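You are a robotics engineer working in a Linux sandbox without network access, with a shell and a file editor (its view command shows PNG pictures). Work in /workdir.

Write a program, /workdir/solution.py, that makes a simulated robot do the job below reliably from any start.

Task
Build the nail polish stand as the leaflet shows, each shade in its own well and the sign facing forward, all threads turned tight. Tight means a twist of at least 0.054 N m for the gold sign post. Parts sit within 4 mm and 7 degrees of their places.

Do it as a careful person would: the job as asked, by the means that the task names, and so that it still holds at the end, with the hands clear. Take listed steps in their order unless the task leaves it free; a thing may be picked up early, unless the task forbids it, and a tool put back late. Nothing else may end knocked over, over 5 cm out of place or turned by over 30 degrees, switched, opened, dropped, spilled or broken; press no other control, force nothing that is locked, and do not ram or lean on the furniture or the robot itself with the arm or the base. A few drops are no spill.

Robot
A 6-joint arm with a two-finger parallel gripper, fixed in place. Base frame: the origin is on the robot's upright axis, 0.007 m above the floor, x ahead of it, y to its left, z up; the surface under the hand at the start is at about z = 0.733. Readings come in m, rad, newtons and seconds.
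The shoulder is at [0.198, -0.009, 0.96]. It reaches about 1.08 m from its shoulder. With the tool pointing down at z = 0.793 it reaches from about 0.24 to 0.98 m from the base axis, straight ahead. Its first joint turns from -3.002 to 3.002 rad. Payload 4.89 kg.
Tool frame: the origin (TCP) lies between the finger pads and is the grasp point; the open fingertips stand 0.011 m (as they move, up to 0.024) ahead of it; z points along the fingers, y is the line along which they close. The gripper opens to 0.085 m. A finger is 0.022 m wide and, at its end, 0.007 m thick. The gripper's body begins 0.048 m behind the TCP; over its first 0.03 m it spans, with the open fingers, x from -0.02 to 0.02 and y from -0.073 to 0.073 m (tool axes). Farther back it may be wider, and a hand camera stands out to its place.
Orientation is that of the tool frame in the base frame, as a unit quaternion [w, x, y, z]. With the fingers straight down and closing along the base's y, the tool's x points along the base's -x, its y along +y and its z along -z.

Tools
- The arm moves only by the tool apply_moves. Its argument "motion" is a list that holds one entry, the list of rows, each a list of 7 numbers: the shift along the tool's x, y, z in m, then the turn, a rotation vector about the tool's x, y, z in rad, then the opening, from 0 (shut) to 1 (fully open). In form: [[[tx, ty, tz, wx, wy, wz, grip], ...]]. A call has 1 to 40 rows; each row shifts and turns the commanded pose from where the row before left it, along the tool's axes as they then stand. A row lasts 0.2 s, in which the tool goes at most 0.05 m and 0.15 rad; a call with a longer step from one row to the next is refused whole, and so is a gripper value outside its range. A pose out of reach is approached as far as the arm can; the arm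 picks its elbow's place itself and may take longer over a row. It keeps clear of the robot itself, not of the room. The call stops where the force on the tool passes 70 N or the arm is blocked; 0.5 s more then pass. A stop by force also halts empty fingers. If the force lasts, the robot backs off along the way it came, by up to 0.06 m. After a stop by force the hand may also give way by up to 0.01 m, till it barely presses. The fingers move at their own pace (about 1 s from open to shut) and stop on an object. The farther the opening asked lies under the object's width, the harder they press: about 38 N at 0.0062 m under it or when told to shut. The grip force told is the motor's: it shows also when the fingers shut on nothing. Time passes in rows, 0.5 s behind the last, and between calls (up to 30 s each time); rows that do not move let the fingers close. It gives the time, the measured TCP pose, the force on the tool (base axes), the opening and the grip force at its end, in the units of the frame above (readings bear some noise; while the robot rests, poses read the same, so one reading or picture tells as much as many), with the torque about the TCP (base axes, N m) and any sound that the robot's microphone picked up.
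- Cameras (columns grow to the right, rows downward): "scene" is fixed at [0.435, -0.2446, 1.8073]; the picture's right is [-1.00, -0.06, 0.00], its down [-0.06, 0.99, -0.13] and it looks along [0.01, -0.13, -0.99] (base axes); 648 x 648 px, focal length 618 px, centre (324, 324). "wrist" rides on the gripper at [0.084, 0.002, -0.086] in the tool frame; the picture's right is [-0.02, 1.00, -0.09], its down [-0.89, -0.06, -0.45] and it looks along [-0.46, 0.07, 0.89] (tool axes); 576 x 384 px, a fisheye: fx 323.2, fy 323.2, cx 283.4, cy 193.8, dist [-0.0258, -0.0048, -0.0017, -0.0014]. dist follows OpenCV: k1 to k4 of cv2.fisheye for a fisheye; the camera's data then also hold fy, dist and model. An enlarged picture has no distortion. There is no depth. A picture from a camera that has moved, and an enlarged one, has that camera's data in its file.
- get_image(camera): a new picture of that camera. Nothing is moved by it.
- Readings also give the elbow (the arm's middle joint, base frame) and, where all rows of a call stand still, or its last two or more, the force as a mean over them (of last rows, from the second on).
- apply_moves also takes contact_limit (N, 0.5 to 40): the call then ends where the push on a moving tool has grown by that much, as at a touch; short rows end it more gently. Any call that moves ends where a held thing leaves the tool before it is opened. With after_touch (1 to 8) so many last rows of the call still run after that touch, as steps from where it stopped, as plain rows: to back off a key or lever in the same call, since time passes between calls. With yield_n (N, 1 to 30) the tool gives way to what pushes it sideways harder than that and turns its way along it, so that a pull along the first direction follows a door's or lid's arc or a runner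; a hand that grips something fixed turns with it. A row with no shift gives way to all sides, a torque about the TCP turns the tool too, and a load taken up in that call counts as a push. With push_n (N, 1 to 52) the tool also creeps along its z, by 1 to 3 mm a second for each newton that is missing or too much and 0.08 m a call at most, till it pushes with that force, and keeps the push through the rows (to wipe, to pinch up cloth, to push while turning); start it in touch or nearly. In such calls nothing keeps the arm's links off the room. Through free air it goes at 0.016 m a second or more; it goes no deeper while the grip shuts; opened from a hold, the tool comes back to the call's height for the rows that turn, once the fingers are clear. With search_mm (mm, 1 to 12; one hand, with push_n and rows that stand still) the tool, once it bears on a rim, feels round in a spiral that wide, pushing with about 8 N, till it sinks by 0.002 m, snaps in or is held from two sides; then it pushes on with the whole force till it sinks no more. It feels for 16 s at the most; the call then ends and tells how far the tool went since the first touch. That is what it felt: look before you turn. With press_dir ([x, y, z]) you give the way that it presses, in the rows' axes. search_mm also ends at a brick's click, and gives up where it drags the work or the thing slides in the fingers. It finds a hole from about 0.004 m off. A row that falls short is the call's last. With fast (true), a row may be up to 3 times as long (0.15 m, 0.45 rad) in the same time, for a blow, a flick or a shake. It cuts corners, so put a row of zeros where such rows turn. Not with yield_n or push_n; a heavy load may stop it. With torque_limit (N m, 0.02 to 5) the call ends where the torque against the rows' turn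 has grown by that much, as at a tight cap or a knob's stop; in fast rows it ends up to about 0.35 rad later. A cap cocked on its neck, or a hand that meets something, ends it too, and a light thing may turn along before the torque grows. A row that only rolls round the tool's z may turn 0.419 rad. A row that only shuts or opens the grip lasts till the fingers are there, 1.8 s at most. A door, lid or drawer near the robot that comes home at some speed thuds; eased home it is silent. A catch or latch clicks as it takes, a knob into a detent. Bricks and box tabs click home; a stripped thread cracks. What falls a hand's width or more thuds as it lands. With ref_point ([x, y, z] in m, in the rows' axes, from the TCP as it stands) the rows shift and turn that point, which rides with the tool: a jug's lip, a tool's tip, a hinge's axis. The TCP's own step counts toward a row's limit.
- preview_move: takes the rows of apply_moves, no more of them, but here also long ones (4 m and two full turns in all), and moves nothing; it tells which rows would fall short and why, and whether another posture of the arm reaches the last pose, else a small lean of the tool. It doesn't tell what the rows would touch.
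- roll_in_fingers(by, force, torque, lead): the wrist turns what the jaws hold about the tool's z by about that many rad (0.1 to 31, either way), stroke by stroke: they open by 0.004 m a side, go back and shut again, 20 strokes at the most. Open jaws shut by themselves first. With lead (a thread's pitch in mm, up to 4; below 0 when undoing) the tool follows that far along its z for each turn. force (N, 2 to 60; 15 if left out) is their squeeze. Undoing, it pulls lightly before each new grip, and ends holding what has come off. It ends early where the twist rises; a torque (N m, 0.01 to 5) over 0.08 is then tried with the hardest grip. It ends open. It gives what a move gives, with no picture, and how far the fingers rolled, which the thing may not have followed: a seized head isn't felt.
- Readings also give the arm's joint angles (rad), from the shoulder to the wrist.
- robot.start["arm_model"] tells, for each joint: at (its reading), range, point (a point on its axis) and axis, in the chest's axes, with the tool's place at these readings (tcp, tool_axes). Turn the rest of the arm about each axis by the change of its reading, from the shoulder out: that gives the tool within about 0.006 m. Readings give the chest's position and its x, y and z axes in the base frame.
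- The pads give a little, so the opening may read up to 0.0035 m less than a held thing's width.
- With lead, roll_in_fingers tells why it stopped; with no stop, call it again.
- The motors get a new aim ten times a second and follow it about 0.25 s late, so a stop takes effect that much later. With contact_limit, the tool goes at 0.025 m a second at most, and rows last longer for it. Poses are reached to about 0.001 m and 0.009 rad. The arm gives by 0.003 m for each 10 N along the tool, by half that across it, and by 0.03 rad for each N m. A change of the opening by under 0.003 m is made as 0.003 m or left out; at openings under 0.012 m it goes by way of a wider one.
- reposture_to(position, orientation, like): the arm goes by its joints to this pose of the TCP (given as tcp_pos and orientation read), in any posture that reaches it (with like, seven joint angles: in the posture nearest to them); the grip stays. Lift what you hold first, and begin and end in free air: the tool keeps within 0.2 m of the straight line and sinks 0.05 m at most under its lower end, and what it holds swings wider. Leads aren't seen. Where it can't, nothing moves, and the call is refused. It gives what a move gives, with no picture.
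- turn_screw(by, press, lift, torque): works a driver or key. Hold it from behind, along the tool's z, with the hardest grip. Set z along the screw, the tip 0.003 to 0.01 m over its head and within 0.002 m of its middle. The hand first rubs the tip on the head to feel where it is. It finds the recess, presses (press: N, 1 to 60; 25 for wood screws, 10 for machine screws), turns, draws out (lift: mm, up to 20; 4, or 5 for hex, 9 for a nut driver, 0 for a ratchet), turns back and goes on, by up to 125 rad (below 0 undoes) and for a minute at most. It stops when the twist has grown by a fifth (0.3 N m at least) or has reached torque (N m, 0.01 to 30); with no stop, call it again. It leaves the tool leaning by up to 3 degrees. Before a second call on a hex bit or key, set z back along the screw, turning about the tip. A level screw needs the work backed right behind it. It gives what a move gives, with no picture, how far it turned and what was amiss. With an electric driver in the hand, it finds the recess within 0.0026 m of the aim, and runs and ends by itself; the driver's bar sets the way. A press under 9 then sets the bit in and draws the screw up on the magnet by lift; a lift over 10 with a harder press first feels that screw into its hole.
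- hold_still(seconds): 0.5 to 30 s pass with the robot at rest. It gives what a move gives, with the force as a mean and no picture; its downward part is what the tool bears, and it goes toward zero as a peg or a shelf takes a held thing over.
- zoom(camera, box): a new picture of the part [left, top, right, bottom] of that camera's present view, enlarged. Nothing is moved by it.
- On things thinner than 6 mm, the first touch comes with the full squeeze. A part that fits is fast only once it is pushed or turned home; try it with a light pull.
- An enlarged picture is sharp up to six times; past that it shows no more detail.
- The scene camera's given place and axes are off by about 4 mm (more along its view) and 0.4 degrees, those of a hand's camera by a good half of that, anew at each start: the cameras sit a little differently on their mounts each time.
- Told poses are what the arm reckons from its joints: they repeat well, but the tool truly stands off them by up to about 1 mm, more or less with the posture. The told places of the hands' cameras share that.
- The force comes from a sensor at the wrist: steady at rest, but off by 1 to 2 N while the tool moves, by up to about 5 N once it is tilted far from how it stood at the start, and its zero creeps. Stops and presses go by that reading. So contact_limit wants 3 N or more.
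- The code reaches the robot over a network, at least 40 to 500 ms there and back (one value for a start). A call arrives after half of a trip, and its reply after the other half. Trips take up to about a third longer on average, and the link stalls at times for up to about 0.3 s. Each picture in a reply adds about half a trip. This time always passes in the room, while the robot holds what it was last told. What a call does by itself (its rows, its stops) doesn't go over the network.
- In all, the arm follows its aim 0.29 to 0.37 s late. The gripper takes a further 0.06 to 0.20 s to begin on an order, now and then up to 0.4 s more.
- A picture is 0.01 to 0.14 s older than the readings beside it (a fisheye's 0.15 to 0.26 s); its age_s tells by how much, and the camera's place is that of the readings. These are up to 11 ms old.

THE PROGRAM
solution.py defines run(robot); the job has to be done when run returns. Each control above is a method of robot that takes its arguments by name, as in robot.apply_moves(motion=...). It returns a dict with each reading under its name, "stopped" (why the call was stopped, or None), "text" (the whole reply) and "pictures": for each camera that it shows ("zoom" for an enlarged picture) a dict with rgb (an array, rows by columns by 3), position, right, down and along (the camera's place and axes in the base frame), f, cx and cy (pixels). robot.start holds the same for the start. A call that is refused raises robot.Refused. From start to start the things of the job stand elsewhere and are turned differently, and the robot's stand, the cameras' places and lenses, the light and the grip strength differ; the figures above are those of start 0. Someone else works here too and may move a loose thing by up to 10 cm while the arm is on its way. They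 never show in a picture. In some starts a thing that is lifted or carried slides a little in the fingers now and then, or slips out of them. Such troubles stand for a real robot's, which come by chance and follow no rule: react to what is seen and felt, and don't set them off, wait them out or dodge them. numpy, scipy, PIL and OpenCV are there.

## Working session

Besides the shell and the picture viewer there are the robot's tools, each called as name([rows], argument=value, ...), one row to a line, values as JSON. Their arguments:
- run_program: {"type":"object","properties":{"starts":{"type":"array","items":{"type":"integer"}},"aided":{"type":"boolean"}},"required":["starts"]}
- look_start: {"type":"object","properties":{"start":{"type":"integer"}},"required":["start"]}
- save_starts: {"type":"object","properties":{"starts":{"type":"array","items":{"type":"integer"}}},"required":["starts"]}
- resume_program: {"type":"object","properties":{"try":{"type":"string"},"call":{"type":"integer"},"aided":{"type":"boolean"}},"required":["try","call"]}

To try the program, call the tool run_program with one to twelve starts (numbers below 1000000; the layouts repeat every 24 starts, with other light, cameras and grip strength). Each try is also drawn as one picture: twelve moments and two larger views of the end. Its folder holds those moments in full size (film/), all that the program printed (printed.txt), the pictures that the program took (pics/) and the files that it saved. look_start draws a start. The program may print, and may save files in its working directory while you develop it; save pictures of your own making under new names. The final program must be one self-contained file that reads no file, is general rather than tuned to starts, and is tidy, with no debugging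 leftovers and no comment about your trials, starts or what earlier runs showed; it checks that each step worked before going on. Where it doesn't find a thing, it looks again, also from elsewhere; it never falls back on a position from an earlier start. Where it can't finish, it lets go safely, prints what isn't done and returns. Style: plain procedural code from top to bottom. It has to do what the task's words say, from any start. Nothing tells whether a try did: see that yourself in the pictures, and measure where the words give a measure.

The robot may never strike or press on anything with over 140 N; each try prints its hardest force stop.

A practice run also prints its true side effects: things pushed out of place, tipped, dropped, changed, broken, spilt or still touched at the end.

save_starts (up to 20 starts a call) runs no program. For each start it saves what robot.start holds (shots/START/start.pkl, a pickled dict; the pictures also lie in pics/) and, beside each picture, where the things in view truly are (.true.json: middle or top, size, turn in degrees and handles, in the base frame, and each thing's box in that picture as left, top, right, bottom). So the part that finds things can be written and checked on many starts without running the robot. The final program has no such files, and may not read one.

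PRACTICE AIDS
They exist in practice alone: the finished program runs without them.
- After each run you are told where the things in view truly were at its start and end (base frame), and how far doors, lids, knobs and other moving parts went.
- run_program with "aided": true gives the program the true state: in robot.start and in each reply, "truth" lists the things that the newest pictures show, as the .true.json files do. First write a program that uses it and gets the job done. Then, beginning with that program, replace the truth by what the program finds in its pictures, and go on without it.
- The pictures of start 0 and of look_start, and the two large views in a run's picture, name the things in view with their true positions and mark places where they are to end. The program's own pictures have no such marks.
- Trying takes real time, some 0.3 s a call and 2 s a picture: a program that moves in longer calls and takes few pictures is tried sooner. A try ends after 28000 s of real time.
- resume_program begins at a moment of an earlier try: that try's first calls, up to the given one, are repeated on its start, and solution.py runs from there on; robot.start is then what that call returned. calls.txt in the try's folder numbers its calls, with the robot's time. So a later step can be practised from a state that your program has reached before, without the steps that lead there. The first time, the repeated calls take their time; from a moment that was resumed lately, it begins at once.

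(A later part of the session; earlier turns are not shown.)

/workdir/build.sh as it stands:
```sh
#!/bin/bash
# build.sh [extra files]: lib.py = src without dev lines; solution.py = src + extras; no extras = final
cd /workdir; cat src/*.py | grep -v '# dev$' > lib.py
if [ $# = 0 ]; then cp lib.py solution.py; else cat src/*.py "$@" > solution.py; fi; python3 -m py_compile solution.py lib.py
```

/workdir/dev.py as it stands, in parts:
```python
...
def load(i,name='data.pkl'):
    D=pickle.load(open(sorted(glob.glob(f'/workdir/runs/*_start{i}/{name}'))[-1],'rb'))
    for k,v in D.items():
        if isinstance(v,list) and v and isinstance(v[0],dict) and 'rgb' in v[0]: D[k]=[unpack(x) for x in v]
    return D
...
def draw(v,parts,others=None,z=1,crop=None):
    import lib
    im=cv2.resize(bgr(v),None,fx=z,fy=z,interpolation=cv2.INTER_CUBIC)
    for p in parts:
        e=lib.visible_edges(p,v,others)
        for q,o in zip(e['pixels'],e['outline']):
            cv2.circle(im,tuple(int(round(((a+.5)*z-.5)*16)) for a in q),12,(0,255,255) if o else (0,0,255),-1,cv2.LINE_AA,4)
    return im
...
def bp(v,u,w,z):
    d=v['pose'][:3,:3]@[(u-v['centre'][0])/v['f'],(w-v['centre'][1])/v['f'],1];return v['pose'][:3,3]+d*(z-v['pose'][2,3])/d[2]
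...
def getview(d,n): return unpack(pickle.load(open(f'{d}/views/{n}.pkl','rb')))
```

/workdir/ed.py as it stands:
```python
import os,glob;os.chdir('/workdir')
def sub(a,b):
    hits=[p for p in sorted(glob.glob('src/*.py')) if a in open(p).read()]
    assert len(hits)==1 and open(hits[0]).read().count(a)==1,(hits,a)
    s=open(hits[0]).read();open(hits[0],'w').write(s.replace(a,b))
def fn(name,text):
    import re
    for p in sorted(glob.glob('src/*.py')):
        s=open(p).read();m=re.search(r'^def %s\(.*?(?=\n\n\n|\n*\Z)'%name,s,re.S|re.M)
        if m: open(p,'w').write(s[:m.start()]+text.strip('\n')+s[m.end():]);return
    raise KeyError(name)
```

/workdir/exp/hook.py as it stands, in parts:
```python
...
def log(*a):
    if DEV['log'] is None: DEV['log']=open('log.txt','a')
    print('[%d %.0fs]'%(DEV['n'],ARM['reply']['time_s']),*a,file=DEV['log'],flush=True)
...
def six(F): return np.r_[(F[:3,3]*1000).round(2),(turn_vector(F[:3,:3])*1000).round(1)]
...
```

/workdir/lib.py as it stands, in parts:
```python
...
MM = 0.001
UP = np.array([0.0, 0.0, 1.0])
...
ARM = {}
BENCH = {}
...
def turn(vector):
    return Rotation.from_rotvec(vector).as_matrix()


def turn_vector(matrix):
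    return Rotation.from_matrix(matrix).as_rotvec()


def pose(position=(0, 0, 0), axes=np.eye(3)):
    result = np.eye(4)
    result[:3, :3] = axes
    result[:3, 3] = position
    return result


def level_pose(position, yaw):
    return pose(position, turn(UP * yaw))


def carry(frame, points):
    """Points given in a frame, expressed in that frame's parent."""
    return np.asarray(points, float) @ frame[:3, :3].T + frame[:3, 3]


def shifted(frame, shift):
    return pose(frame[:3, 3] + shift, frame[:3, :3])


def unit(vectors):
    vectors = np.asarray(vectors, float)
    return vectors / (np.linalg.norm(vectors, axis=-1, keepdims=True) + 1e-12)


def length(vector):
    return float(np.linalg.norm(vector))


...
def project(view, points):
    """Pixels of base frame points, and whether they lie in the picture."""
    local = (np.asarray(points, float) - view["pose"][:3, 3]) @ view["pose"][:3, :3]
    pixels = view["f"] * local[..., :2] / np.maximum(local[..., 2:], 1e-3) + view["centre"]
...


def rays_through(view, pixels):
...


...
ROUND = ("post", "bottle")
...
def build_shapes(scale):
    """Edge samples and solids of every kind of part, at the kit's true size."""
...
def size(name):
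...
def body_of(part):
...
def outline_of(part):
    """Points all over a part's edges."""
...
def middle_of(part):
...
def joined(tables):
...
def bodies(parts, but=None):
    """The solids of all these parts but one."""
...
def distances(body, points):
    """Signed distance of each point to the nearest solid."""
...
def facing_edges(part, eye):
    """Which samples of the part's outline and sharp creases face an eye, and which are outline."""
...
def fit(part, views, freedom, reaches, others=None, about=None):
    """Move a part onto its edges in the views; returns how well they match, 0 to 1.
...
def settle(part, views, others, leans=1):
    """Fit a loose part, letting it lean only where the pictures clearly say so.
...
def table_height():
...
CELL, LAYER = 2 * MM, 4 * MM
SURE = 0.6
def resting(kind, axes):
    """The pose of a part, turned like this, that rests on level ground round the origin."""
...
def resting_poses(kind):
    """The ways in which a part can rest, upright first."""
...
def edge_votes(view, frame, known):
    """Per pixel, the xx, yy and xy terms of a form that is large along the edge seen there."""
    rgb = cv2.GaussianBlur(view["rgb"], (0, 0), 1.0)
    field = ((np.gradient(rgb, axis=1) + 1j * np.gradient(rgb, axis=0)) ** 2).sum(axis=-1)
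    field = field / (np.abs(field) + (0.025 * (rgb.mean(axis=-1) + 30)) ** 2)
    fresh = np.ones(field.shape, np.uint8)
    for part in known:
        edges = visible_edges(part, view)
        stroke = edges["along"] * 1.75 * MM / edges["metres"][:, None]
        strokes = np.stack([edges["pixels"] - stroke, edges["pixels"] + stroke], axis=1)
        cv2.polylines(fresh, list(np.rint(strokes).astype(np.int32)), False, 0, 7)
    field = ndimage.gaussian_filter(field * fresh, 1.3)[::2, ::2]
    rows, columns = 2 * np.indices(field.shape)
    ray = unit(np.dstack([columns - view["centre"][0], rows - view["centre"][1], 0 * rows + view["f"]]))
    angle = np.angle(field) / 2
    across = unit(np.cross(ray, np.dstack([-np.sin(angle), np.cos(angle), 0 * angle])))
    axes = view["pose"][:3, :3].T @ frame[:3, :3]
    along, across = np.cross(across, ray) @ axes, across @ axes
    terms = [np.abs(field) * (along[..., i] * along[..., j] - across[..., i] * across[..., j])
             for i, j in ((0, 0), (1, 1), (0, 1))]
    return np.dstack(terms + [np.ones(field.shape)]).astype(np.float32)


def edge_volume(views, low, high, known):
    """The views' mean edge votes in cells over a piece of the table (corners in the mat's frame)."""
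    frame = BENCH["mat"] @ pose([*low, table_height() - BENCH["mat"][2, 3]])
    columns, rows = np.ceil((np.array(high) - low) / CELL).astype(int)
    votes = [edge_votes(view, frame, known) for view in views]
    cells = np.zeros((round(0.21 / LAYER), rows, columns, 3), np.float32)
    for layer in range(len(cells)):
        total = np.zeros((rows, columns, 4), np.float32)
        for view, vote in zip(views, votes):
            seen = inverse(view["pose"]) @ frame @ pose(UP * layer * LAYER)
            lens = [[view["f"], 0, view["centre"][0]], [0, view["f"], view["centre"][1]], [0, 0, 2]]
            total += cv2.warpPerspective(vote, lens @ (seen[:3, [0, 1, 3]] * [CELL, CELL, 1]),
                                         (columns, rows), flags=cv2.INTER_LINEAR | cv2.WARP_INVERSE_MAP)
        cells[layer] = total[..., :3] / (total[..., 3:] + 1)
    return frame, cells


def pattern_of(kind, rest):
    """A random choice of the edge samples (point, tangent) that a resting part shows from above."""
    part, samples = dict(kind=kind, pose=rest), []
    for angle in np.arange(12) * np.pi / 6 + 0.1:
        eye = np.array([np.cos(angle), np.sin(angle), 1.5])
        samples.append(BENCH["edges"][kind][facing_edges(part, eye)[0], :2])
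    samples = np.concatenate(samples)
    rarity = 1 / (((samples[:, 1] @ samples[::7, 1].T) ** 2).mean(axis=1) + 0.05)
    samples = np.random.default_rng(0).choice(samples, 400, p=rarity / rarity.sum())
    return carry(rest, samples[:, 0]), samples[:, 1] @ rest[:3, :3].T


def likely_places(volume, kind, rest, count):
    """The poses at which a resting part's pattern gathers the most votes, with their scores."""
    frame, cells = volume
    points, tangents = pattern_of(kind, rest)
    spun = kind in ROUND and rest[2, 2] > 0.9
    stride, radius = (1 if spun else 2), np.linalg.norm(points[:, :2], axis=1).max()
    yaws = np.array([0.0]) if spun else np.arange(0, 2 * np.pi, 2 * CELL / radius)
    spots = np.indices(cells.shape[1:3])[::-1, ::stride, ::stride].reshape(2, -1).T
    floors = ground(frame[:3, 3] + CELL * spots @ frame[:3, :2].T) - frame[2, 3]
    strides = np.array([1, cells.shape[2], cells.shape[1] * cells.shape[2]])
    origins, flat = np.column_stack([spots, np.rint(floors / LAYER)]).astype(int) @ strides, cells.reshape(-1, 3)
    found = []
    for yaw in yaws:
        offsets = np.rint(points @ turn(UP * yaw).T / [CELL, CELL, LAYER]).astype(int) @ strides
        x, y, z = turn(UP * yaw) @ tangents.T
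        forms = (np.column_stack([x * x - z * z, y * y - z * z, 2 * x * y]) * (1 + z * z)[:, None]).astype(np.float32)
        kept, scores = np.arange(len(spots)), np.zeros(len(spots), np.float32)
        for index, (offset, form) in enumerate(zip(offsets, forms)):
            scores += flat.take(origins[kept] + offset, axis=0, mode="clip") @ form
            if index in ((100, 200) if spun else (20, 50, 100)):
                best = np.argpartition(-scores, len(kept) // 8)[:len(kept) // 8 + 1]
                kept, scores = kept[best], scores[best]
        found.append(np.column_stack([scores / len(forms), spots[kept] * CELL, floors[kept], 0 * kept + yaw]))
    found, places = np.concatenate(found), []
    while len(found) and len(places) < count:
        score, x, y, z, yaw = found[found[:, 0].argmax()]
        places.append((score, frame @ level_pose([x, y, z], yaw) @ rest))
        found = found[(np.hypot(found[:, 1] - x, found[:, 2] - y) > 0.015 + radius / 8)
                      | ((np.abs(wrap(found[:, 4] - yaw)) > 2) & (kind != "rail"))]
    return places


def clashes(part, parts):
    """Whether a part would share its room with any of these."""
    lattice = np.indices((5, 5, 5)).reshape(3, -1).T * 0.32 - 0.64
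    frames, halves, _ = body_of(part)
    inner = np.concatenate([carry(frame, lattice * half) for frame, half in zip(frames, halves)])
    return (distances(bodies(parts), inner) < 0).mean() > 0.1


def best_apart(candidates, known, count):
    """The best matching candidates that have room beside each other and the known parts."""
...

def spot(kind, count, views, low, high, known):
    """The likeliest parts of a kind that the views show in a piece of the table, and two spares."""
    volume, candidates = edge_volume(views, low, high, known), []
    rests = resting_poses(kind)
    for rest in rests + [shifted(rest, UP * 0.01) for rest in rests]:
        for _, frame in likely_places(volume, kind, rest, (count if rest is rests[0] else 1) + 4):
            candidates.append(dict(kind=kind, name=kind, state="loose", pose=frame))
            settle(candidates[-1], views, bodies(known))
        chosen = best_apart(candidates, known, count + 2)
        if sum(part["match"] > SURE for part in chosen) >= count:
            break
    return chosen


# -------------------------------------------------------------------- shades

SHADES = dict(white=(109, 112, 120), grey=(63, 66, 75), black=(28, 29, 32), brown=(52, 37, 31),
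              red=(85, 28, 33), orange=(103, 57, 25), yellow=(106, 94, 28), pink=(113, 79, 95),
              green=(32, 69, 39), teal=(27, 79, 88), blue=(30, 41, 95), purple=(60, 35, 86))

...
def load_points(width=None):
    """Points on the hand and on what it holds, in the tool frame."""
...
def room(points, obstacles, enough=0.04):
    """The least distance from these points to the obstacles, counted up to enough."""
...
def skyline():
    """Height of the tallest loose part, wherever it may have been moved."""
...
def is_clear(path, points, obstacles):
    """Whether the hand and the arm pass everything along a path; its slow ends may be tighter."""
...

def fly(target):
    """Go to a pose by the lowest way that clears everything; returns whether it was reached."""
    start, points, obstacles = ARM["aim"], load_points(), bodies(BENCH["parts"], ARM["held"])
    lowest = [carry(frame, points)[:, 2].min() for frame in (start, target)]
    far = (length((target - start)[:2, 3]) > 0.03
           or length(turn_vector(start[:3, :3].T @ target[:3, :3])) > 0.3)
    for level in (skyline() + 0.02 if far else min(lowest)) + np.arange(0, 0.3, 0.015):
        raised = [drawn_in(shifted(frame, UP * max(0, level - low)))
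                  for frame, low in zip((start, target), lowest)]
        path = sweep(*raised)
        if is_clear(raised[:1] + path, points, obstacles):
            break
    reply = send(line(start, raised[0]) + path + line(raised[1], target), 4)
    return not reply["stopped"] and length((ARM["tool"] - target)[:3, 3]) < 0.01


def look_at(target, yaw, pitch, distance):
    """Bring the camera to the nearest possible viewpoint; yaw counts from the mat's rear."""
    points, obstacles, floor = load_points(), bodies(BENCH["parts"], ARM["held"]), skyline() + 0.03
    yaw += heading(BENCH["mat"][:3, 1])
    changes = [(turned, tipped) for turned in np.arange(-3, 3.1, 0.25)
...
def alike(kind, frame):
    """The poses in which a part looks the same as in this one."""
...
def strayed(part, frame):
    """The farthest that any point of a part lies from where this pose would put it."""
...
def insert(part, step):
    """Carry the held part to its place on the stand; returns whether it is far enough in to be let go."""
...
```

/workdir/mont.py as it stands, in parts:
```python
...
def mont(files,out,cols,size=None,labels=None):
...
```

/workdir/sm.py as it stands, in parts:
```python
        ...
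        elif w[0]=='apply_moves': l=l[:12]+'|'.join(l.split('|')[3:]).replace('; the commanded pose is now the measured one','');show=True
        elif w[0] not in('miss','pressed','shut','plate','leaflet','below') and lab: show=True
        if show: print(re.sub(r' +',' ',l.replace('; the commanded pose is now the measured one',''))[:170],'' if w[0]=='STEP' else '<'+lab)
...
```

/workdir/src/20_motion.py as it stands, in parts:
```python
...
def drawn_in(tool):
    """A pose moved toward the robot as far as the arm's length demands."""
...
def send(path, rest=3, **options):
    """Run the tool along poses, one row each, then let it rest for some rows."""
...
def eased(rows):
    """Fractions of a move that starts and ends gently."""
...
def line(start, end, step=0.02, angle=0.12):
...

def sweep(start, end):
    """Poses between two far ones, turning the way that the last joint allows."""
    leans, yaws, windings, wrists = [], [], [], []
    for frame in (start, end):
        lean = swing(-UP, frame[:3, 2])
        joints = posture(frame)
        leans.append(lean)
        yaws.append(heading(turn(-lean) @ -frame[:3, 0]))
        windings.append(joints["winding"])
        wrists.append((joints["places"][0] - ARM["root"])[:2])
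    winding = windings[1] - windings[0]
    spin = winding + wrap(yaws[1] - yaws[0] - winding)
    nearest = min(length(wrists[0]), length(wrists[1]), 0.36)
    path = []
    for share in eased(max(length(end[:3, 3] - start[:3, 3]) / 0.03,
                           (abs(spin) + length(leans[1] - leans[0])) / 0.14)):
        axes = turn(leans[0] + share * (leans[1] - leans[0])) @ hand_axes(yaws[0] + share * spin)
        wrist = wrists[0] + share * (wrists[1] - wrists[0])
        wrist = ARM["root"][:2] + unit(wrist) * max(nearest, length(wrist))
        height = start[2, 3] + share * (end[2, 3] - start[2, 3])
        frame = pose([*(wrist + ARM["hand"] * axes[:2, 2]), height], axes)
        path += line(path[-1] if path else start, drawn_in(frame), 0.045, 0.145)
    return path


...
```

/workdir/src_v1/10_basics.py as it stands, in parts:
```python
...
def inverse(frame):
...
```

```bash
cd /workdir && cat > tmp/p3.py <<'EOF'
from ed import *
sub('''def sweep(start, end):
    """Poses between two far ones, turning the way that the last joint allows."""''','''def sweep(start, end, bow):
    """Poses between two far ones on a way bowed aside, turning as the last joint allows."""''')
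sub('''    path = []
    for share in eased(max(length(end[:3, 3] - start[:3, 3]) / 0.03,''','''    path, aside = [], bow * unit(wrists[1] - wrists[0])[::-1] * [1, -1]
    for share in eased(max(np.hypot(length(end[:3, 3] - start[:3, 3]), 2.5 * bow) / 0.03,''')
sub('''        wrist = wrists[0] + share * (wrists[1] - wrists[0])
''','''        wrist = wrists[0] + share * (wrists[1] - wrists[0]) + np.sin(np.pi * share) * aside
''')
fn('fly','''
def fly(target):
    """Go to a pose by the lowest way that clears everything; returns whether it was reached."""
    start, points, obstacles = ARM["aim"], load_points(), bodies(BENCH["parts"], ARM["held"])
    lowest = [carry(frame, points)[:, 2].min() for frame in (start, target)]
    distance = length((target - start)[:2, 3])
    far = distance > 0.03 or length(turn_vector(start[:3, :3].T @ target[:3, :3])) > 0.3
    levels = (skyline() + 0.02 if far else min(lowest)) + np.arange(0, 0.3, 0.015)
    bows = (0, 0.035, -0.035, 0.07, -0.07) if ARM["held"] and distance > 0.15 else (0,)
    for level, bow in [*product(levels, bows), (levels[-1], 0)]:
        raised = [drawn_in(shifted(frame, UP * max(0, level - low)))
                  for frame, low in zip((start, target), lowest)]
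        path = sweep(*raised, bow)
        if (not bow or all(map(reachable, path))) and is_clear(raised[:1] + path, points, obstacles):
            break
    if ARM["held"]: log("  level", round(level - BENCH["mat"][2, 3], 3), bow, len(path))  # dev
    reply = send(line(start, raised[0]) + path + line(raised[1], target), 4)
    if reply["stopped"] or length((ARM["tool"] - target)[:3, 3]) > 0.01: log("  FLY", reply["stopped"], six(inverse(target) @ ARM["tool"]), ARM["tool"][:3, 3])  # dev
    return not reply["stopped"] and length((ARM["tool"] - target)[:3, 3]) < 0.01
''')
EOF
PYTHONPATH=. python3 tmp/p3.py; sed -i "s/'leaflet','below')/'leaflet','below','level')/" sm.py; ./build.sh exp/hook.py; export OMP_NUM_THREADS=1 OPENBLAS_NUM_THREADS=1; for i in 0 1 4 9 15 16 17 20 22; do python3 mock.py $i 0 0 | tr '\n' ' '; grep "level" tmp/m/log.txt | awk '{printf "%d/%d ", $4*1000,$5*1000}'; echo; done
```

```text
0 The stand is built. sim time 826.9619688378979 calls 249 178/0 106/0 106/-35 76/0 76/0 76/0 76/0 76/0 76/0 76/70 76/35 76/35 76/0 136/35 76/0 76/0 106/0 76/0 100/35 70/0 
0 The stand is built. sim time 869.3928563612311 calls 268 173/0 103/0 103/-35 74/0 74/0 74/-35 74/0 74/0 74/0 74/35 74/35 74/0 74/70 74/0 74/0 74/0 104/70 74/0 74/0 74/0 100/70 70/0 
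0 The stand is built. sim time 846.5405320661768 calls 258 181/0 108/0 108/-70 77/0 77/-35 77/0 77/0 77/0 77/0 77/35 77/70 77/0 77/0 122/70 77/35 77/0 77/0 107/0 100/70 70/-35 
0 The stand is built. sim time 828.9736289712104 calls 249 180/0 107/0 107/-70 77/0 122/-70 77/0 77/0 77/0 77/0 167/35 77/35 77/0 77/0 77/70 137/70 77/0 77/35 77/70 70/0 70/-35 
0 The stand is built. sim time 827.546067301245 calls 249 170/0 102/0 102/-35 73/0 73/-70 73/0 73/-35 73/0 73/70 73/35 163/0 73/0 73/0 73/0 73/35 73/0 88/70 103/35 100/70 70/0 
0 The stand is built. sim time 836.8532216839177 calls 251 180/0 107/0 107/-35 77/0 77/0 77/-70 77/-35 77/0 77/35 77/70 167/35 77/0 77/0 137/70 77/70 77/0 77/0 77/70 115/70 70/-35 
0 The stand is built. sim time 880.1939294798497 calls 268 178/0 106/0 106/-35 76/0 76/-70 76/0 76/-35 76/0 76/0 76/70 166/35 76/0 76/0 136/35 76/0 76/0 76/70 76/70 100/70 85/-70 70/0 70/0 
0 The stand is built. sim time 823.4372038809764 calls 249 176/0 105/0 105/-70 75/0 75/-35 75/0 75/0 75/0 75/0 75/70 75/35 75/35 75/0 75/0 135/70 75/0 105/0 75/70 100/0 70/70 
0 The stand is built. sim time 823.9427426105434 calls 250 177/0 106/0 106/-70 76/0 76/-35 76/0 76/-35 76/0 166/0 76/35 76/0 76/0 136/0 76/0 76/0 76/0 76/70 76/35 100/35 115/0 
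```

```bash
cd /workdir && python3 sm.py runs/024_start29 | cut -c1-200 | tail -50; cat sv.py; ls runs/024_start29 runs/024_start29/views | tr '\n' ' ' | cut -c1-1500
```

```text
[84 248s] FLY the held thing left the tool [ 34.34 -49. -120.85 2.2 0.1 120.7 ] [ 0.472 -0.5468 1.0836] <left post
[86 254s] FIND AGAIN post [ 2.6 65.5 176.3] <left post
   post 1 [0.91, 0.35]
[96 283s] found post 0.91 [38.8 63.4 0.4] [ 0.4352 -0.5468 0.8469] [0. 0. 1.] <left post
[96 283s] STEP left post 1 [38.8 63.4 -0. ] True cost 0.02 total 0.02 spare 0.016  
[131 476s] FORCED DROP 12 29 <right post
[132 476s] agrip_width: 0.0|heard: thud <right post
[132 482s] FLY the held thing left the tool [ 15.22 -115.5 -64.68 4.8 1.6 211. ] [ 0.3007 -0.5767 1.0267] <right post
[134 488s] FIND AGAIN post [174.5 85.4 119.6] <right post
[144 516s] gone side 0.42526513071837996 <right post
   post 1 [0.51, 0.37]
[150 541s] closer 0.57 [ 75.8 230.3 -41.9] <right post
[156 561s] closer 0.36 [438.6 216.7 -22.8] <right post
[156 561s] found post 0.57 [ 75.8 230.3 -41.9] [ 0.4257 -0.7188 0.8026] [ 0.2 -0.07 0.98] <right post
   side 1 [0.79, 0.36, 0.37]
[156 561s] found side 0.79 [215.8 103.7 -15.3] [ 0.2607 -0.6068 0.7949] [-0.19 -0. 0.98] <right post
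[156 561s] STEP right post 1 [ 75.8 230.3 -41.9] True cost 0.03 total 0.08 spare 0.016  
[158 571s] glance post 158 0.55 [-0.82 1.21 0.26 1. -0.3 4.6 ] <right post
[160 576s] glance post 160 0.38 [ 0.21 -3.05 -0.27 -1.5 0.5 -7. ] <right post
[162 582s] FIND AGAIN post [ 74.9 231.5 -41.9] <right post
   post 1 [0.36, 0.37, 0.32]
[178 632s] closer 0.4 [268.5 408.8 -19.7] <right post
[184 650s] closer 0.39 [289.9 243.3 -17.4] <right post
[190 670s] closer 0.33 [287.1 238.3 -18.3] <right post
   post 1 [0.48, 0.36, 0.34]
[256 853s] closer 0.39 [-165. 251.3 -23.2] <right post
[262 874s] closer 0.35 [-267.3 253.8 -23.9] <right post
[268 894s] closer 0.33 [ 190.8 -149.6 1.2] <right post
   post 1 [0.4, 0.37, 0.35]
[330 1060s] closer 0.4 [-522.6 275.4 -19.4] <right post
[336 1102s] closer 0.32 [563.3 237.5 -17.6] <right post
[342 1124s] closer 0.34 [-266.1 254.8 -24. ] <right post
[342 1124s] GAVE UP right post not found: post <right post
[342 1124s] Traceback (most recent call last): <right post
  File "solution.py", line 1778, in run
    build_in(steps[0])
    ~~~~~~~~^^^^^^^^^^
  File "solution.py", line 1844, in build_in
    try: _bi(step)
         ~~~^^^^^^
  File "solution.py", line 1751, in build_in
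    find_again(part)
    ~~~~~~~~~~^^^^^^
  File "solution.py", line 1264, in find_again
    take_stock(views, np.array(stations[0][:2]) + [[-0.25], [0.25]])
    ~~~~~~~~~~^^^^^^^^^^^^^^^^^^^^^^^^^^^^^^^^^^^^^^^^^^^^^^^^^^^^^^
  File "solution.py", line 1246, in take_stock
    raise RuntimeError("not found: " + ", ".join(missing))
RuntimeError: not found: post
R15.3 R8.79 0.29 0.01 | glance 0.38/0.91; hold 0.87/0.92; stand 0.80/0.82; gap post 3.80/3.80 [342 1124s] SAVE fail real 1013 cpu 122
# sv.py start_or_dir first last [cols size overlay]
from dev import *
import lib
a=sys.argv;d=a[1] if '/' in a[1] else last(a[1])
ns=sorted(int(os.path.basename(f)[:-4]) for f in glob.glob(d+'/views/*.pkl'))
ns=[int(x) for x in a[2].split(',')] if ',' in a[2] else [n for n in ns if int(a[2])<=n<=int(a[3])]
ims=[]
for n in ns:
    v=getview(d,n);lib.build_shapes(v['scale']);ims.append(draw(v,[p for p in v['parts'] if p['kind'] not in('mat','leaflet')]) if len(a)>6 else bgr(v))
mont(ims,'tmp/a.png',int(a[4]) if len(a)>4 else 4,int(a[5]) if len(a)>5 else 400,ns)
runs/024_start29: calls.txt film film.png log.txt pics printed.txt solution.py state_124.pkl state_342.pkl state_76.pkl views  runs/024_start29/views: 100.pkl 103.pkl 105.pkl 106.pkl 108.pkl 109.pkl 11.pkl 113.pkl 124.pkl 126.pkl 128.pkl 13.pkl 131.pkl 136.pkl 138.pkl 140.pkl 142.pkl 144.pkl 146.pkl 148.pkl 15.pkl 150.pkl 152.pkl 154.pkl 156.pkl 158.pkl 16.pkl 160.pkl 164.pkl 166.pkl 168.pkl 170.pkl 172.pkl 174.pkl 176.pkl 178.pkl 18.pkl 180.pkl 182.pkl 184.pkl 186.pkl 188.pkl 190.pkl 192.pkl 194.pkl 196.pkl 198.pkl 20.pkl 200.pkl 202.pkl 204.pkl 206.pkl 208.pkl 210.pkl 212.pkl 214.pkl 216.pkl 218.pkl 22.pkl 220.pkl 222.pkl 224.pkl 226.pkl 228.pkl 230.pkl 232.pkl 234.pkl 236.pkl 238.pkl 24.pkl 240.pkl 242.pkl 244.pkl 246.pkl 248.pkl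 250.pkl 252.pkl 254.pkl 256.pkl 258.pkl 26.pkl 260.pkl 262.pkl 264.pkl 266.pkl 268.pkl 270.pkl 272.pkl 274.pkl 276.pkl 278.pkl 28.pkl 280.pkl 282.pkl 284.pkl 286.pkl 288.pkl 290.pkl 292.pkl 294.pkl 296.pkl 298.pkl 3.pkl 30.pkl 301.pkl 303.pkl 306.pkl 308.pkl 310.pkl 312.pkl 314.pkl 316.pkl 318.pkl 32.pkl 320.pkl 322.pkl 324.pkl 326.pkl 328.pkl 330.pkl 332.pkl 334.pkl 336.pkl 338.pkl 34.pkl 340.pkl 342.pkl 36.pkl 38.pkl 40.pkl 42.pkl 44.pkl 46.pkl 48.pkl 5.pkl 50.pkl 52.pkl 54.pkl 56.pkl 58.pkl 60.pkl 62.pkl 64.pkl 66.pkl 68.pkl 7.pkl 70.pkl 72.pkl 74.pkl 76.pkl 78.pkl 80.pkl 83.pkl 88.pkl 9.pkl 90.pkl 92.pkl 94.pkl 96.pkl 98.pkl 
```

```bash
cd /workdir && python3 sv.py runs/024_start29 136,138,140,142,144 0 3 500 1; cat dev.py | head -60
```

```text
import numpy as np, time, os, sys, pickle, cv2, json, glob
from scipy.spatial.transform import Rotation as Rot
np.set_printoptions(suppress=True,linewidth=200,precision=4)
def Rq(q): return Rot.from_quat([q[1],q[2],q[3],q[0]]).as_matrix()
def down(yaw,pitch=0): return Rot.from_euler('z',yaw).as_matrix()@np.diag([-1.,1,-1])@Rot.from_euler('y',pitch).as_matrix()
S={}
def rows(robot,rw,**k):
    r=robot.apply_moves(motion=[[[float(x) for x in q] for q in rw]],**k);S['r']=r;return r
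def go(robot,p,R,g=1,still=2,**k):
    p0=np.array(S['r']['tcp_pos']);R0=Rq(S['r']['orientation'])
    w=Rot.from_matrix(R0.T@R).as_rotvec();d=np.array(p)-p0
    n=int(max(1,np.ceil(np.linalg.norm(d)/.045),np.ceil(np.linalg.norm(w)/.14)))
    rw=[[*((R0@Rot.from_rotvec(w*i/n).as_matrix()).T@d/n),*(w/n),g] for i in range(n)]+[[0]*6+[g]]*still
    return rows(robot,rw,**k)
def err(tag,p,R):
    r=S['r'];print(tag,r['time_s'],np.round((np.array(r['tcp_pos'])-p)*1000,2),np.round(Rot.from_matrix(Rq(r['orientation'])@R.T).as_rotvec()*1000,0),r['joint angles'],r['stopped'])
def truth(i):
    s={}
    for cam in ('scene','wrist'):
        for t in json.load(open(f'/workdir/shots/{i}/pics/000_{cam}.true.json'))['things']:
            s[(t['name'],tuple(t['centre']))]=t
    return list(s.values())
def unpack(v):
    import lib
    v=dict(v);v['rgb']=cv2.imdecode(v['rgb'],1).astype(np.float32)
    if 'hand' not in v: v['hand']=lib.placed(lib.gripper_solids(v['width']),v['tool'])
    return v
def load(i,name='data.pkl'):
    D=pickle.load(open(sorted(glob.glob(f'/workdir/runs/*_start{i}/{name}'))[-1],'rb'))
    for k,v in D.items():
        if isinstance(v,list) and v and isinstance(v[0],dict) and 'rgb' in v[0]: D[k]=[unpack(x) for x in v]
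    return D
def bgr(v): return np.ascontiguousarray(np.clip(v['rgb'],0,255).astype(np.uint8)[...,::-1])
from mont import mont
def draw(v,parts,others=None,z=1,crop=None):
    import lib
    im=cv2.resize(bgr(v),None,fx=z,fy=z,interpolation=cv2.INTER_CUBIC)
    for p in parts:
        e=lib.visible_edges(p,v,others)
        for q,o in zip(e['pixels'],e['outline']):
            cv2.circle(im,tuple(int(round(((a+.5)*z-.5)*16)) for a in q),12,(0,255,255) if o else (0,0,255),-1,cv2.LINE_AA,4)
    return im
def calib(D,verbose=False):
    import lib
    from lib import ARM,BENCH,MM
    ARM['lens']=np.eye(4);ARM['mount']=D['mount'];lib.build_shapes(.965)
    plate=dict(kind='plate',pose=D['F'].copy())
    q=lib.fit(plate,D['cal'],[.05,.05,.02,0,0,.2],[.03,.02,.012])
    q2=0;lib.fit_lens([plate],D['cal'],[.012,.008,.004,.002,.0015])
    for k,V in D.items():
        if isinstance(V,list):
            for v in V:
                if v['tool'] is not None: v['pose']=v['told']@ARM['lens']
    if verbose: print('q %.2f %.2f'%(q,q2),'scale %.4f'%BENCH['scale'],plate['pose'][:3,3],'lens',(ARM['lens'][:3,3]*1000).round(2),(lib.turn_vector(ARM['lens'][:3,:3])*1000).round(1))
    return plate
def bp(v,u,w,z):
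    d=v['pose'][:3,:3]@[(u-v['centre'][0])/v['f'],(w-v['centre'][1])/v['f'],1];return v['pose'][:3,3]+d*(z-v['pose'][2,3])/d[2]
STARTS=[0,1,2,4,9,10,15,16,17,20,22,23]
def fake(D):
    import lib,types
```

View /workdir/tmp/a.png

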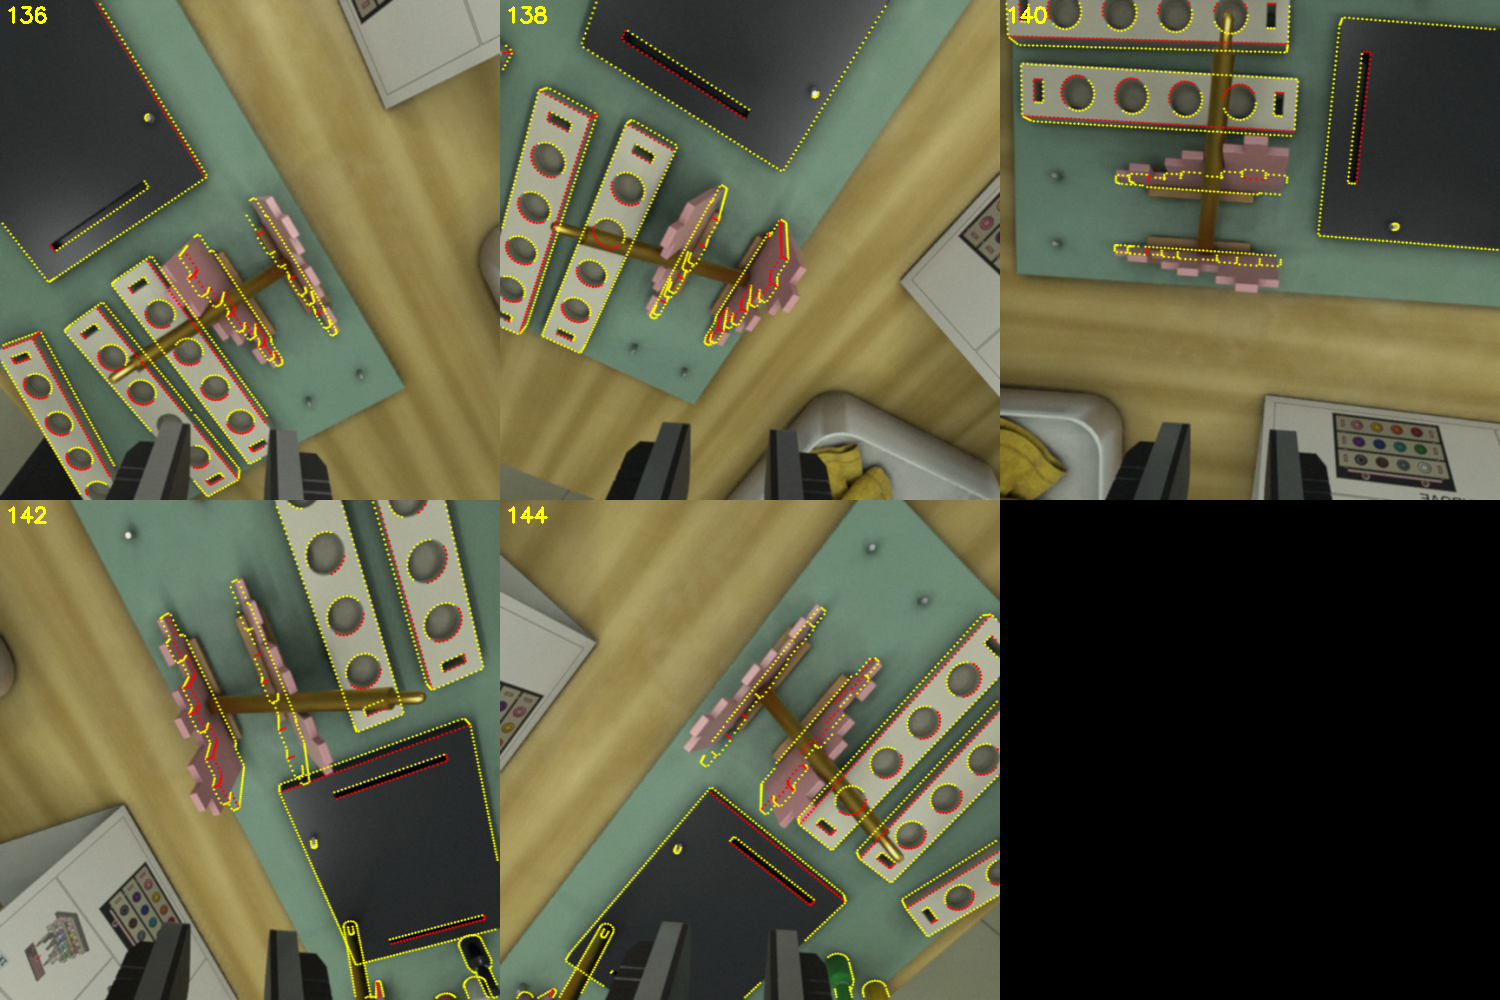

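```bash
cd /workdir && cat > tmp/p4.py <<'EOF'
from ed import *
sub('"""Per pixel, the xx, yy and xy terms of a form that is large along the edge seen there."""','"""Per pixel, the five terms of a quadratic form that is large along the edge seen there."""')
sub('for i, j in ((0, 0), (1, 1), (0, 1))]','for i, j in ((0, 0), (1, 1), (0, 1), (0, 2), (1, 2))]')
sub('rows, columns, 3), np.float32)','rows, columns, 5), np.float32)')
sub('total = np.zeros((rows, columns, 4), np.float32)','total = np.zeros((rows, columns, 6), np.float32)')
sub('total[..., :3] / (total[..., 3:] + 1)','total[..., :5] / (total[..., 5:] + 1)')
fn('pattern_of','''
def pattern_of(samples, count):
    """A random choice of edge samples, as points and tangents, that favours rare directions."""
    rarity = 1 / (((samples[:, 1] @ samples[::7, 1].T) ** 2).mean(axis=1) + 0.05)
    samples = np.random.default_rng(0).choice(samples, count, p=rarity / rarity.sum())
    return samples[:, 0], samples[:, 1]


def forms_of(tangents):
    """The weights with which edges in these directions gather a cell's votes."""
    x, y, z = np.moveaxis(tangents, -1, 0).astype(np.float32)
    return np.stack([x * x - z * z, y * y - z * z, 2 * x * y, 2 * x * z, 2 * y * z] * (1 + z * z), axis=-1)
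''')
sub('''    points, tangents = pattern_of(kind, rest)
''','''    shown = [facing_edges(dict(kind=kind, pose=rest), np.array([np.cos(angle), np.sin(angle), 1.5]))[0]
             for angle in np.arange(12) * np.pi / 6 + 0.1]
    points, tangents = pattern_of(BENCH["edges"][kind][np.concatenate(shown)], 400)
    points, tangents = carry(rest, points), tangents @ rest[:3, :3].T
''')
sub('cells.reshape(-1, 3)\n','cells.reshape(-1, 5)\n')
sub('''        x, y, z = turn(UP * yaw) @ tangents.T
        forms = (np.column_stack([x * x - z * z, y * y - z * z, 2 * x * y]) * (1 + z * z)[:, None]).astype(np.float32)
''','''        forms = forms_of(tangents @ turn(UP * yaw).T)
''')
sub('''def clashes(part, parts):''','''def propped_places(volume, kind, count):
    """The likeliest poses of a part at any height and angle: laid along clear edges at random, then jiggled."""
    frame, cells = volume
    chance, pitch = np.random.default_rng(0), np.array([CELL, CELL, LAYER])
    middle = middle_of(dict(kind=kind, pose=np.eye(4)))
    points, tangents = pattern_of(BENCH["edges"][kind], 120)
    points = points - middle
    blurred = ndimage.gaussian_filter(cells, (1.2, 1.5, 1.5, 0))

    def scores_of(field, places, turns):
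        total = np.zeros(len(places))
        for point, tangent in zip(points, tangents):
            cell = np.ravel_multi_index(np.rint((places + turns @ point) / pitch).astype(int).T[::-1],
                                        field.shape[:3], mode="clip")
            votes = (field.reshape(-1, 5)[cell] * forms_of(turns @ tangent)).sum(axis=1)
            total += np.tanh(votes / 0.15)
        return total

    strength = (blurred ** 2).sum(axis=-1, dtype=float).ravel() ** 2
    seeds = chance.choice(len(strength), 300000, p=strength / strength.sum())
    xx, yy, xy, xz, yz = blurred.reshape(-1, 5)[seeds].T
    along = np.linalg.eigh(np.array([[xx, xy, xz], [xy, yy, yz], [xz, yz, -xx - yy]]).T)[1][..., 2]
    along *= chance.choice([-1, 1], (len(seeds), 1))
    picks = chance.integers(len(points), size=len(seeds))
    turns = turn(along * chance.uniform(0, 2 * np.pi, (len(seeds), 1))) @ turn(np.pi * unit(along + tangents[picks]))
    places = np.column_stack(np.unravel_index(seeds, cells.shape[:3])[::-1]) * pitch
    places -= np.einsum("nij,nj->ni", turns, points[picks])
    order = np.argsort(-scores_of(blurred, places, turns))
    niches = np.rint(np.column_stack([places / 0.04, 0.8 * turns[:, :, 2]]))[order]
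    kept = order[np.sort(np.unique(niches, axis=0, return_index=True)[1])[:600]]
    places, turns = places[kept], turns[kept]
    lever = np.sqrt((points ** 2).sum(axis=1).mean() - (points ** 2).mean(axis=0))
    for spread in np.geomspace(6 * MM, MM, 24):
        shifts, spins = spread * chance.normal(size=(2, len(kept), 24, 3)) * np.linspace(0, 1, 24)[:, None]
        places = (places[:, None] + shifts).reshape(-1, 3)
        turns = np.repeat(turns, 24, axis=0) @ turn((spins / lever).reshape(-1, 3))
        scores = scores_of(blurred if spread > 2.5 * MM else cells, places, turns)
        best = scores.reshape(-1, 24).argmax(axis=1) + 24 * np.arange(len(kept))
        places, turns, scores = places[best], turns[best], scores[best]
    chosen = []
    for index in np.argsort(-scores):
        near = np.linalg.norm(places[chosen] - places[index], axis=1) < 0.02 + lever.max()
        same = near & (np.abs(turns[chosen] - turns[index])[:, :, 2 * (kind in ROUND):].max(axis=(1, 2)) < 0.4)
        if len(chosen) < count and near.sum() < 6 and not same.any():
            chosen.append(index)
    return [frame @ pose(places[index], turns[index]) @ pose(-middle) for index in chosen]


def clashes(part, parts):''')
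EOF
PYTHONPATH=. python3 tmp/p4.py; ./build.sh exp/hook.py; sed -n 60,100p dev.py
cat > tmp/w1.py <<'EOF'
# synthetic tumbled parts pasted in real views: w1.py kind nseeds
import sys;sys.path.insert(0,'/workdir')
from dev import *
import lib;from lib import *
COL=dict(post=(105,80,25),side=(125,90,92),rail=(135,135,118),bottle=(90,30,33),sign=(40,40,42))
def cast(body,eye,rays):
    best=np.full(len(rays),np.inf);N=np.zeros((len(rays),3))
    for F,h,rd in zip(*body):
        o=(eye-F[:3,3])@F[:3,:3];d=rays@F[:3,:3]+1e-12
        a,b=(-h-o)/d,(h-o)/d;en=np.minimum(a,b);lv=np.maximum(a,b).min(1);ax=en.argmax(1);e=en.max(1)
        n=-np.sign(d)*np.eye(3)[ax]
        if rd:
            sq=(d[:,:2]**2).sum(1);ne=-(d[:,:2]@o[:2])/sq;ch=ne**2-(o[:2]@o[:2]-h[0]**2)/sq;ok=ch>0;ch=np.sqrt(np.maximum(ch,0))
            s=ne-ch>e;e=np.maximum(e,ne-ch);lv=np.where(ok,np.minimum(lv,ne+ch),-1);n[s]=unit((o+d[s]*e[s,None])*[1,1,0])
        hit=(e<lv)&(e>0)&(e<best);best[hit]=e[hit];N[hit]=n[hit]@F[:3,:3].T
    return best,N
def paste(v,part,known,col,rng):
    px=project(v,outline_of(part))[0];lo=np.clip(px.min(0)-5,0,575).astype(int);hi=np.clip(px.max(0)+5,0,576).astype(int)
    if (hi-lo).min()<3: return v
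    g=np.stack(np.meshgrid(np.arange(lo[0],hi[0],.5)-.25,np.arange(lo[1],hi[1],.5)-.25),-1);rays=rays_through(v,g.reshape(-1,2));eye=v['pose'][:3,3]
    t,N=cast(body_of(part),eye,rays);hit=np.isfinite(t)
    if not hit.any(): return v
    t2=cast(joined([bodies(known),v['hand']]),eye,rays[hit])[0];hit[hit]=t2>t[hit]
    sh=.55+.35*np.clip(N[:,2],-.5,1)+.2*np.clip(N@unit([.6,.5,.6]),0,1)
    if part['kind']=='rail':
        q=carry(inverse(part['pose']),eye+rays*np.where(hit,t,0)[:,None]);top=q[:,2]>size('rail_h')-1e-4
        sh[top&(np.hypot((q[:,0]%size('well_pitch'))-size('well_pitch')/2,q[:,1])<size('well_r'))&(abs(q[:,0])<2*size('well_pitch'))]*=.7
        sh[top&(abs(abs(q[:,0])-size('slot_x'))<size('eye_w'))&(abs(q[:,1])<size('eye_l'))]*=.3
    c=np.dstack([(sh*hit).reshape(g.shape[:2])*k for k in col]+[hit.reshape(g.shape[:2])*1.]).astype(np.float32)
    c=cv2.GaussianBlur(cv2.resize(c,tuple(hi-lo),interpolation=cv2.INTER_AREA),(0,0),.8)
    rgb=v['rgb'].copy();w=rgb[lo[1]:hi[1],lo[0]:hi[0]];w[:]=w*(1-c[...,3:])+c[...,:3]+c[...,3:]*rng.normal(size=w.shape)*1.2
    return dict(v,rgb=rgb)
def scene(d,ns):
    V=[getview(d,n) for n in ns];build_shapes(V[0]['scale']);P=V[0]['parts']
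    BENCH.update(parts=P,plate=P[0],mat=[p for p in P if p['kind']=='mat'][0]['pose'])
    a,b,_=pickle.load(open(sorted(glob.glob(d+'/state_*.pkl'))[0],'rb'));ARM.update(a);BENCH['back']=b['back'];BENCH['colours']=b['colours'];BENCH['unseen']=.05
    c=np.mean([bp(v,288,275,BENCH['mat'][2,3]) for v in V],0);return V,P,carry(inverse(BENCH['mat']),c)[:2]
SC=[('runs/020_start0',range(242,251,2)),('runs/022_start17',range(116,125,2)),('runs/022_start17',range(386,395,2)),('runs/023_start33',range(166,175,2))]
if __name__=='__main__':
  kind=sys.argv[1];ims=[]
  for seed in range(int(sys.argv[2])):
    rng=np.random.default_rng(seed);V,P,c=scene(*SC[seed%4])
    R=Rot.random(random_state=seed).as_matrix()
    if kind in ROUND: R=turn(UP*rng.uniform(0,6))@turn([rng.uniform(.4,2),0,0])
    elif seed%3: R=turn(UP*rng.uniform(0,6))@turn([*rng.normal(size=2)*.3,0])@resting_poses(kind)[(kind!='rail')*(1+seed%2)][:3,:3]
    part=dict(kind=kind,pose=pose(carry(BENCH['mat'],[*(c+rng.uniform(-.07,.07,2)),-.04]))@resting(kind,R))
    while room(carry(part['pose'],BENCH['edges'][kind][:,0]),bodies(P))<0: part['pose']=shifted(part['pose'],UP*.002)
    col=COL[kind] if kind!='bottle' else list(SHADES.values())[seed%12]
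    V=[paste(v,part,P,col,rng) for v in V];t=time.time()
    tr=dict(part);q=fit(tr,V,[.001]*3+[.01]*3,[.0025],bodies(P))
    out=spot(kind,1,V,c-.25,c+.25,P)
    def err(p): return min(strayed(p,f) for f in alike(kind,part['pose'])[:2])
    print(seed,'true %.2f'%q,[(round(p['match'],2),round(err(p)*1000)) for p in out],'%.0fs'%(time.time()-t),flush=True)
    ims.append(draw(V[2],out[:1]))
  mont(ims,'tmp/a.png',4,380,list(range(len(ims))))
EOF
grep -n "FIND AGAIN" runs/022_start17/log.txt runs/023_start33/log.txt | cut -c1-80
```

```text
    import lib,types
    lib.wake(types.SimpleNamespace(start=D['start']))
def loadcal(i):
    import lib
    D=load(i);known,lib.ARM['lens'],s=pickle.load(open(f'/workdir/data/cal{i}.pkl','rb'));lib.build_shapes(s);lib.ARM['mount']=D['mount']
    for k in ('survey','cal','leaf'):
        for v in D[k]: v['pose']=v['told']@lib.ARM['lens']
    lib.BENCH['mat']=known[0]['pose'];return D,known
def crops(part,V,n=4,side=400,parts=None,pad=20):
    import lib
    out=[];pts=lib.carry(part['pose'],lib.BENCH['edges'][part['kind']][:,0])
    for v in sorted(V,key=lambda v:-lib.project(v,pts)[1].mean())[:n]:
        px,ok=lib.project(v,pts)
        if not ok.any(): out.append(np.zeros((side,side,3),np.uint8));continue
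        lo,hi=px[ok].min(0),px[ok].max(0);h=(hi-lo).max()/2+pad;c=(lo+hi)/2;z=side/2/h
        im=cv2.warpAffine(bgr(v),np.array([[z,0,side/2-z*c[0]],[0,z,side/2-z*c[1]]]),(side,side),flags=cv2.INTER_CUBIC)
        for p in parts or [part]:
            e=lib.visible_edges(p,v)
            for q,o in zip(e['pixels'],e['outline']): cv2.circle(im,tuple(int(a*16) for a in (q-c)*z+side/2),12,(0,255,255) if o else (0,0,255),-1,cv2.LINE_AA,4)
        out.append(im)
    return out
def last(i): return sorted(glob.glob(f'/workdir/runs/*_start{i}')+glob.glob(f'/workdir/runs/*_start{i}_*'))[-1]
def getview(d,n): return unpack(pickle.load(open(f'{d}/views/{n}.pkl','rb')))
runs/022_start17/log.txt:70:[114 383s] FIND AGAIN post [ 58.8  70.5 117.5]
runs/022_start17/log.txt:172:[245 765s] FIND AGAIN rail [249.9  -7.9 130. ]
runs/022_start17/log.txt:281:[384 1070s] FIND AGAIN teal bottle [ -61.9 -114.8  
runs/023_start33/log.txt:109:[164 604s] FIND AGAIN side [164.8  19.8  77.2]
runs/023_start33/log.txt:167:[242 783s] FIND AGAIN rail [ 263.4 -155.3   13.7]
runs/023_start33/log.txt:391:[518 1323s] FIND AGAIN sign [-114.1  181.    77.1]
runs/023_start33/log.txt:478:[634 1559s] FIND AGAIN sign [-233.  -107.   -16.4]
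```

```bash
cd /workdir && cat > tmp/p5.py <<'EOF'
from ed import *
fn('spot','''
def spot(kind, count, views, low, high, known):
    """The likeliest parts of a kind that the views show in a piece of the table, and two spares."""
    volume, others, candidates = edge_volume(views, low, high, known), bodies(known), []
    rests = resting_poses(kind)
    for rest in rests + [shifted(rest, UP * 0.01) for rest in rests]:
        for frame in likely_places(volume, kind, rest, (count if rest is rests[0] else 1) + 4):
            candidates.append(dict(kind=kind, name=kind, state="loose", pose=frame))
            settle(candidates[-1], views, others)
        chosen = best_apart(candidates, known, count + 2)
        if sum(part["match"] > SURE for part in chosen) >= count:
            return chosen
    for frame in propped_places(volume, kind, 30):
        part = dict(kind=kind, name=kind, state="loose", pose=frame)
        part["match"] = fit(part, views, [0.01] * 3 + [0.1] * 3, [0.01, 0.006, 0.004, 0.0025], others,
                            pose(middle_of(part)))
        candidates.append(part)
    return best_apart(candidates, known, count + 2)
''')
sub('''gathers the most votes, with their scores."""''','''gathers the most votes."""''')
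sub('''        score, x, y, z, yaw = found[found[:, 0].argmax()]
        places.append((score, frame @ level_pose([x, y, z], yaw) @ rest))''','''        _, x, y, z, yaw = found[found[:, 0].argmax()]
        places.append(frame @ level_pose([x, y, z], yaw) @ rest)''')
sub('''    """Whether a part would share its room with any of these."""''','''    """Whether a part would share its room with any of these, or with the table."""''')
sub('''    return (distances(bodies(parts), inner) < 0).mean() > 0.1''','''    sunk = table_height() - outline_of(part)[:, 2].min()
    return sunk > 5 * MM or (distances(bodies(parts), inner) < 0).mean() > 0.1''')
EOF
PYTHONPATH=. python3 tmp/p5.py; ./build.sh exp/hook.py; export OMP_NUM_THREADS=1 OPENBLAS_NUM_THREADS=1; (python3 tmp/w1.py post 8 > tmp/o1.txt 2>&1 &  python3 tmp/w1.py side 8 > tmp/o2.txt 2>&1; wait); cat tmp/o1.txt tmp/o2.txt
```

```text
0 true 0.88 [(0.87, 0), (0.44, 363), (0.42, 212)] 16s
1 true 0.91 [(0.88, 191)] 1s
2 true 0.88 [(0.87, 0), (0.45, 110), (0.37, 115)] 16s
3 true 0.86 [(0.56, 283), (0.43, 393), (0.39, 286)] 14s
4 true 0.90 [(0.88, 0), (0.44, 328), (0.43, 320)] 15s
5 true 0.90 [(0.84, 184)] 1s
6 true 0.86 [(0.61, 177), (0.39, 177), (0.36, 185)] 15s
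7 true 0.93 [(0.93, 0), (0.56, 346), (0.43, 309)] 15s
0 true 0.90 [(0.34, 311), (0.3, 260)] 22s
1 true 0.92 [(0.92, 0), (0.4, 547), (0.37, 271)] 21s
2 true 0.91 [(0.52, 348), (0.45, 266), (0.31, 310)] 22s
3 true 0.91 [(0.65, 181), (0.36, 387)] 4s
4 true 0.90 [(0.32, 323), (0.31, 298)] 21s
5 true 0.88 [(0.88, 0), (0.35, 315)] 7s
6 true 0.79 [(0.72, 365), (0.53, 328), (0.4, 309)] 23s
7 true 0.90 [(0.9, 0), (0.48, 113), (0.36, 438)] 4s
```

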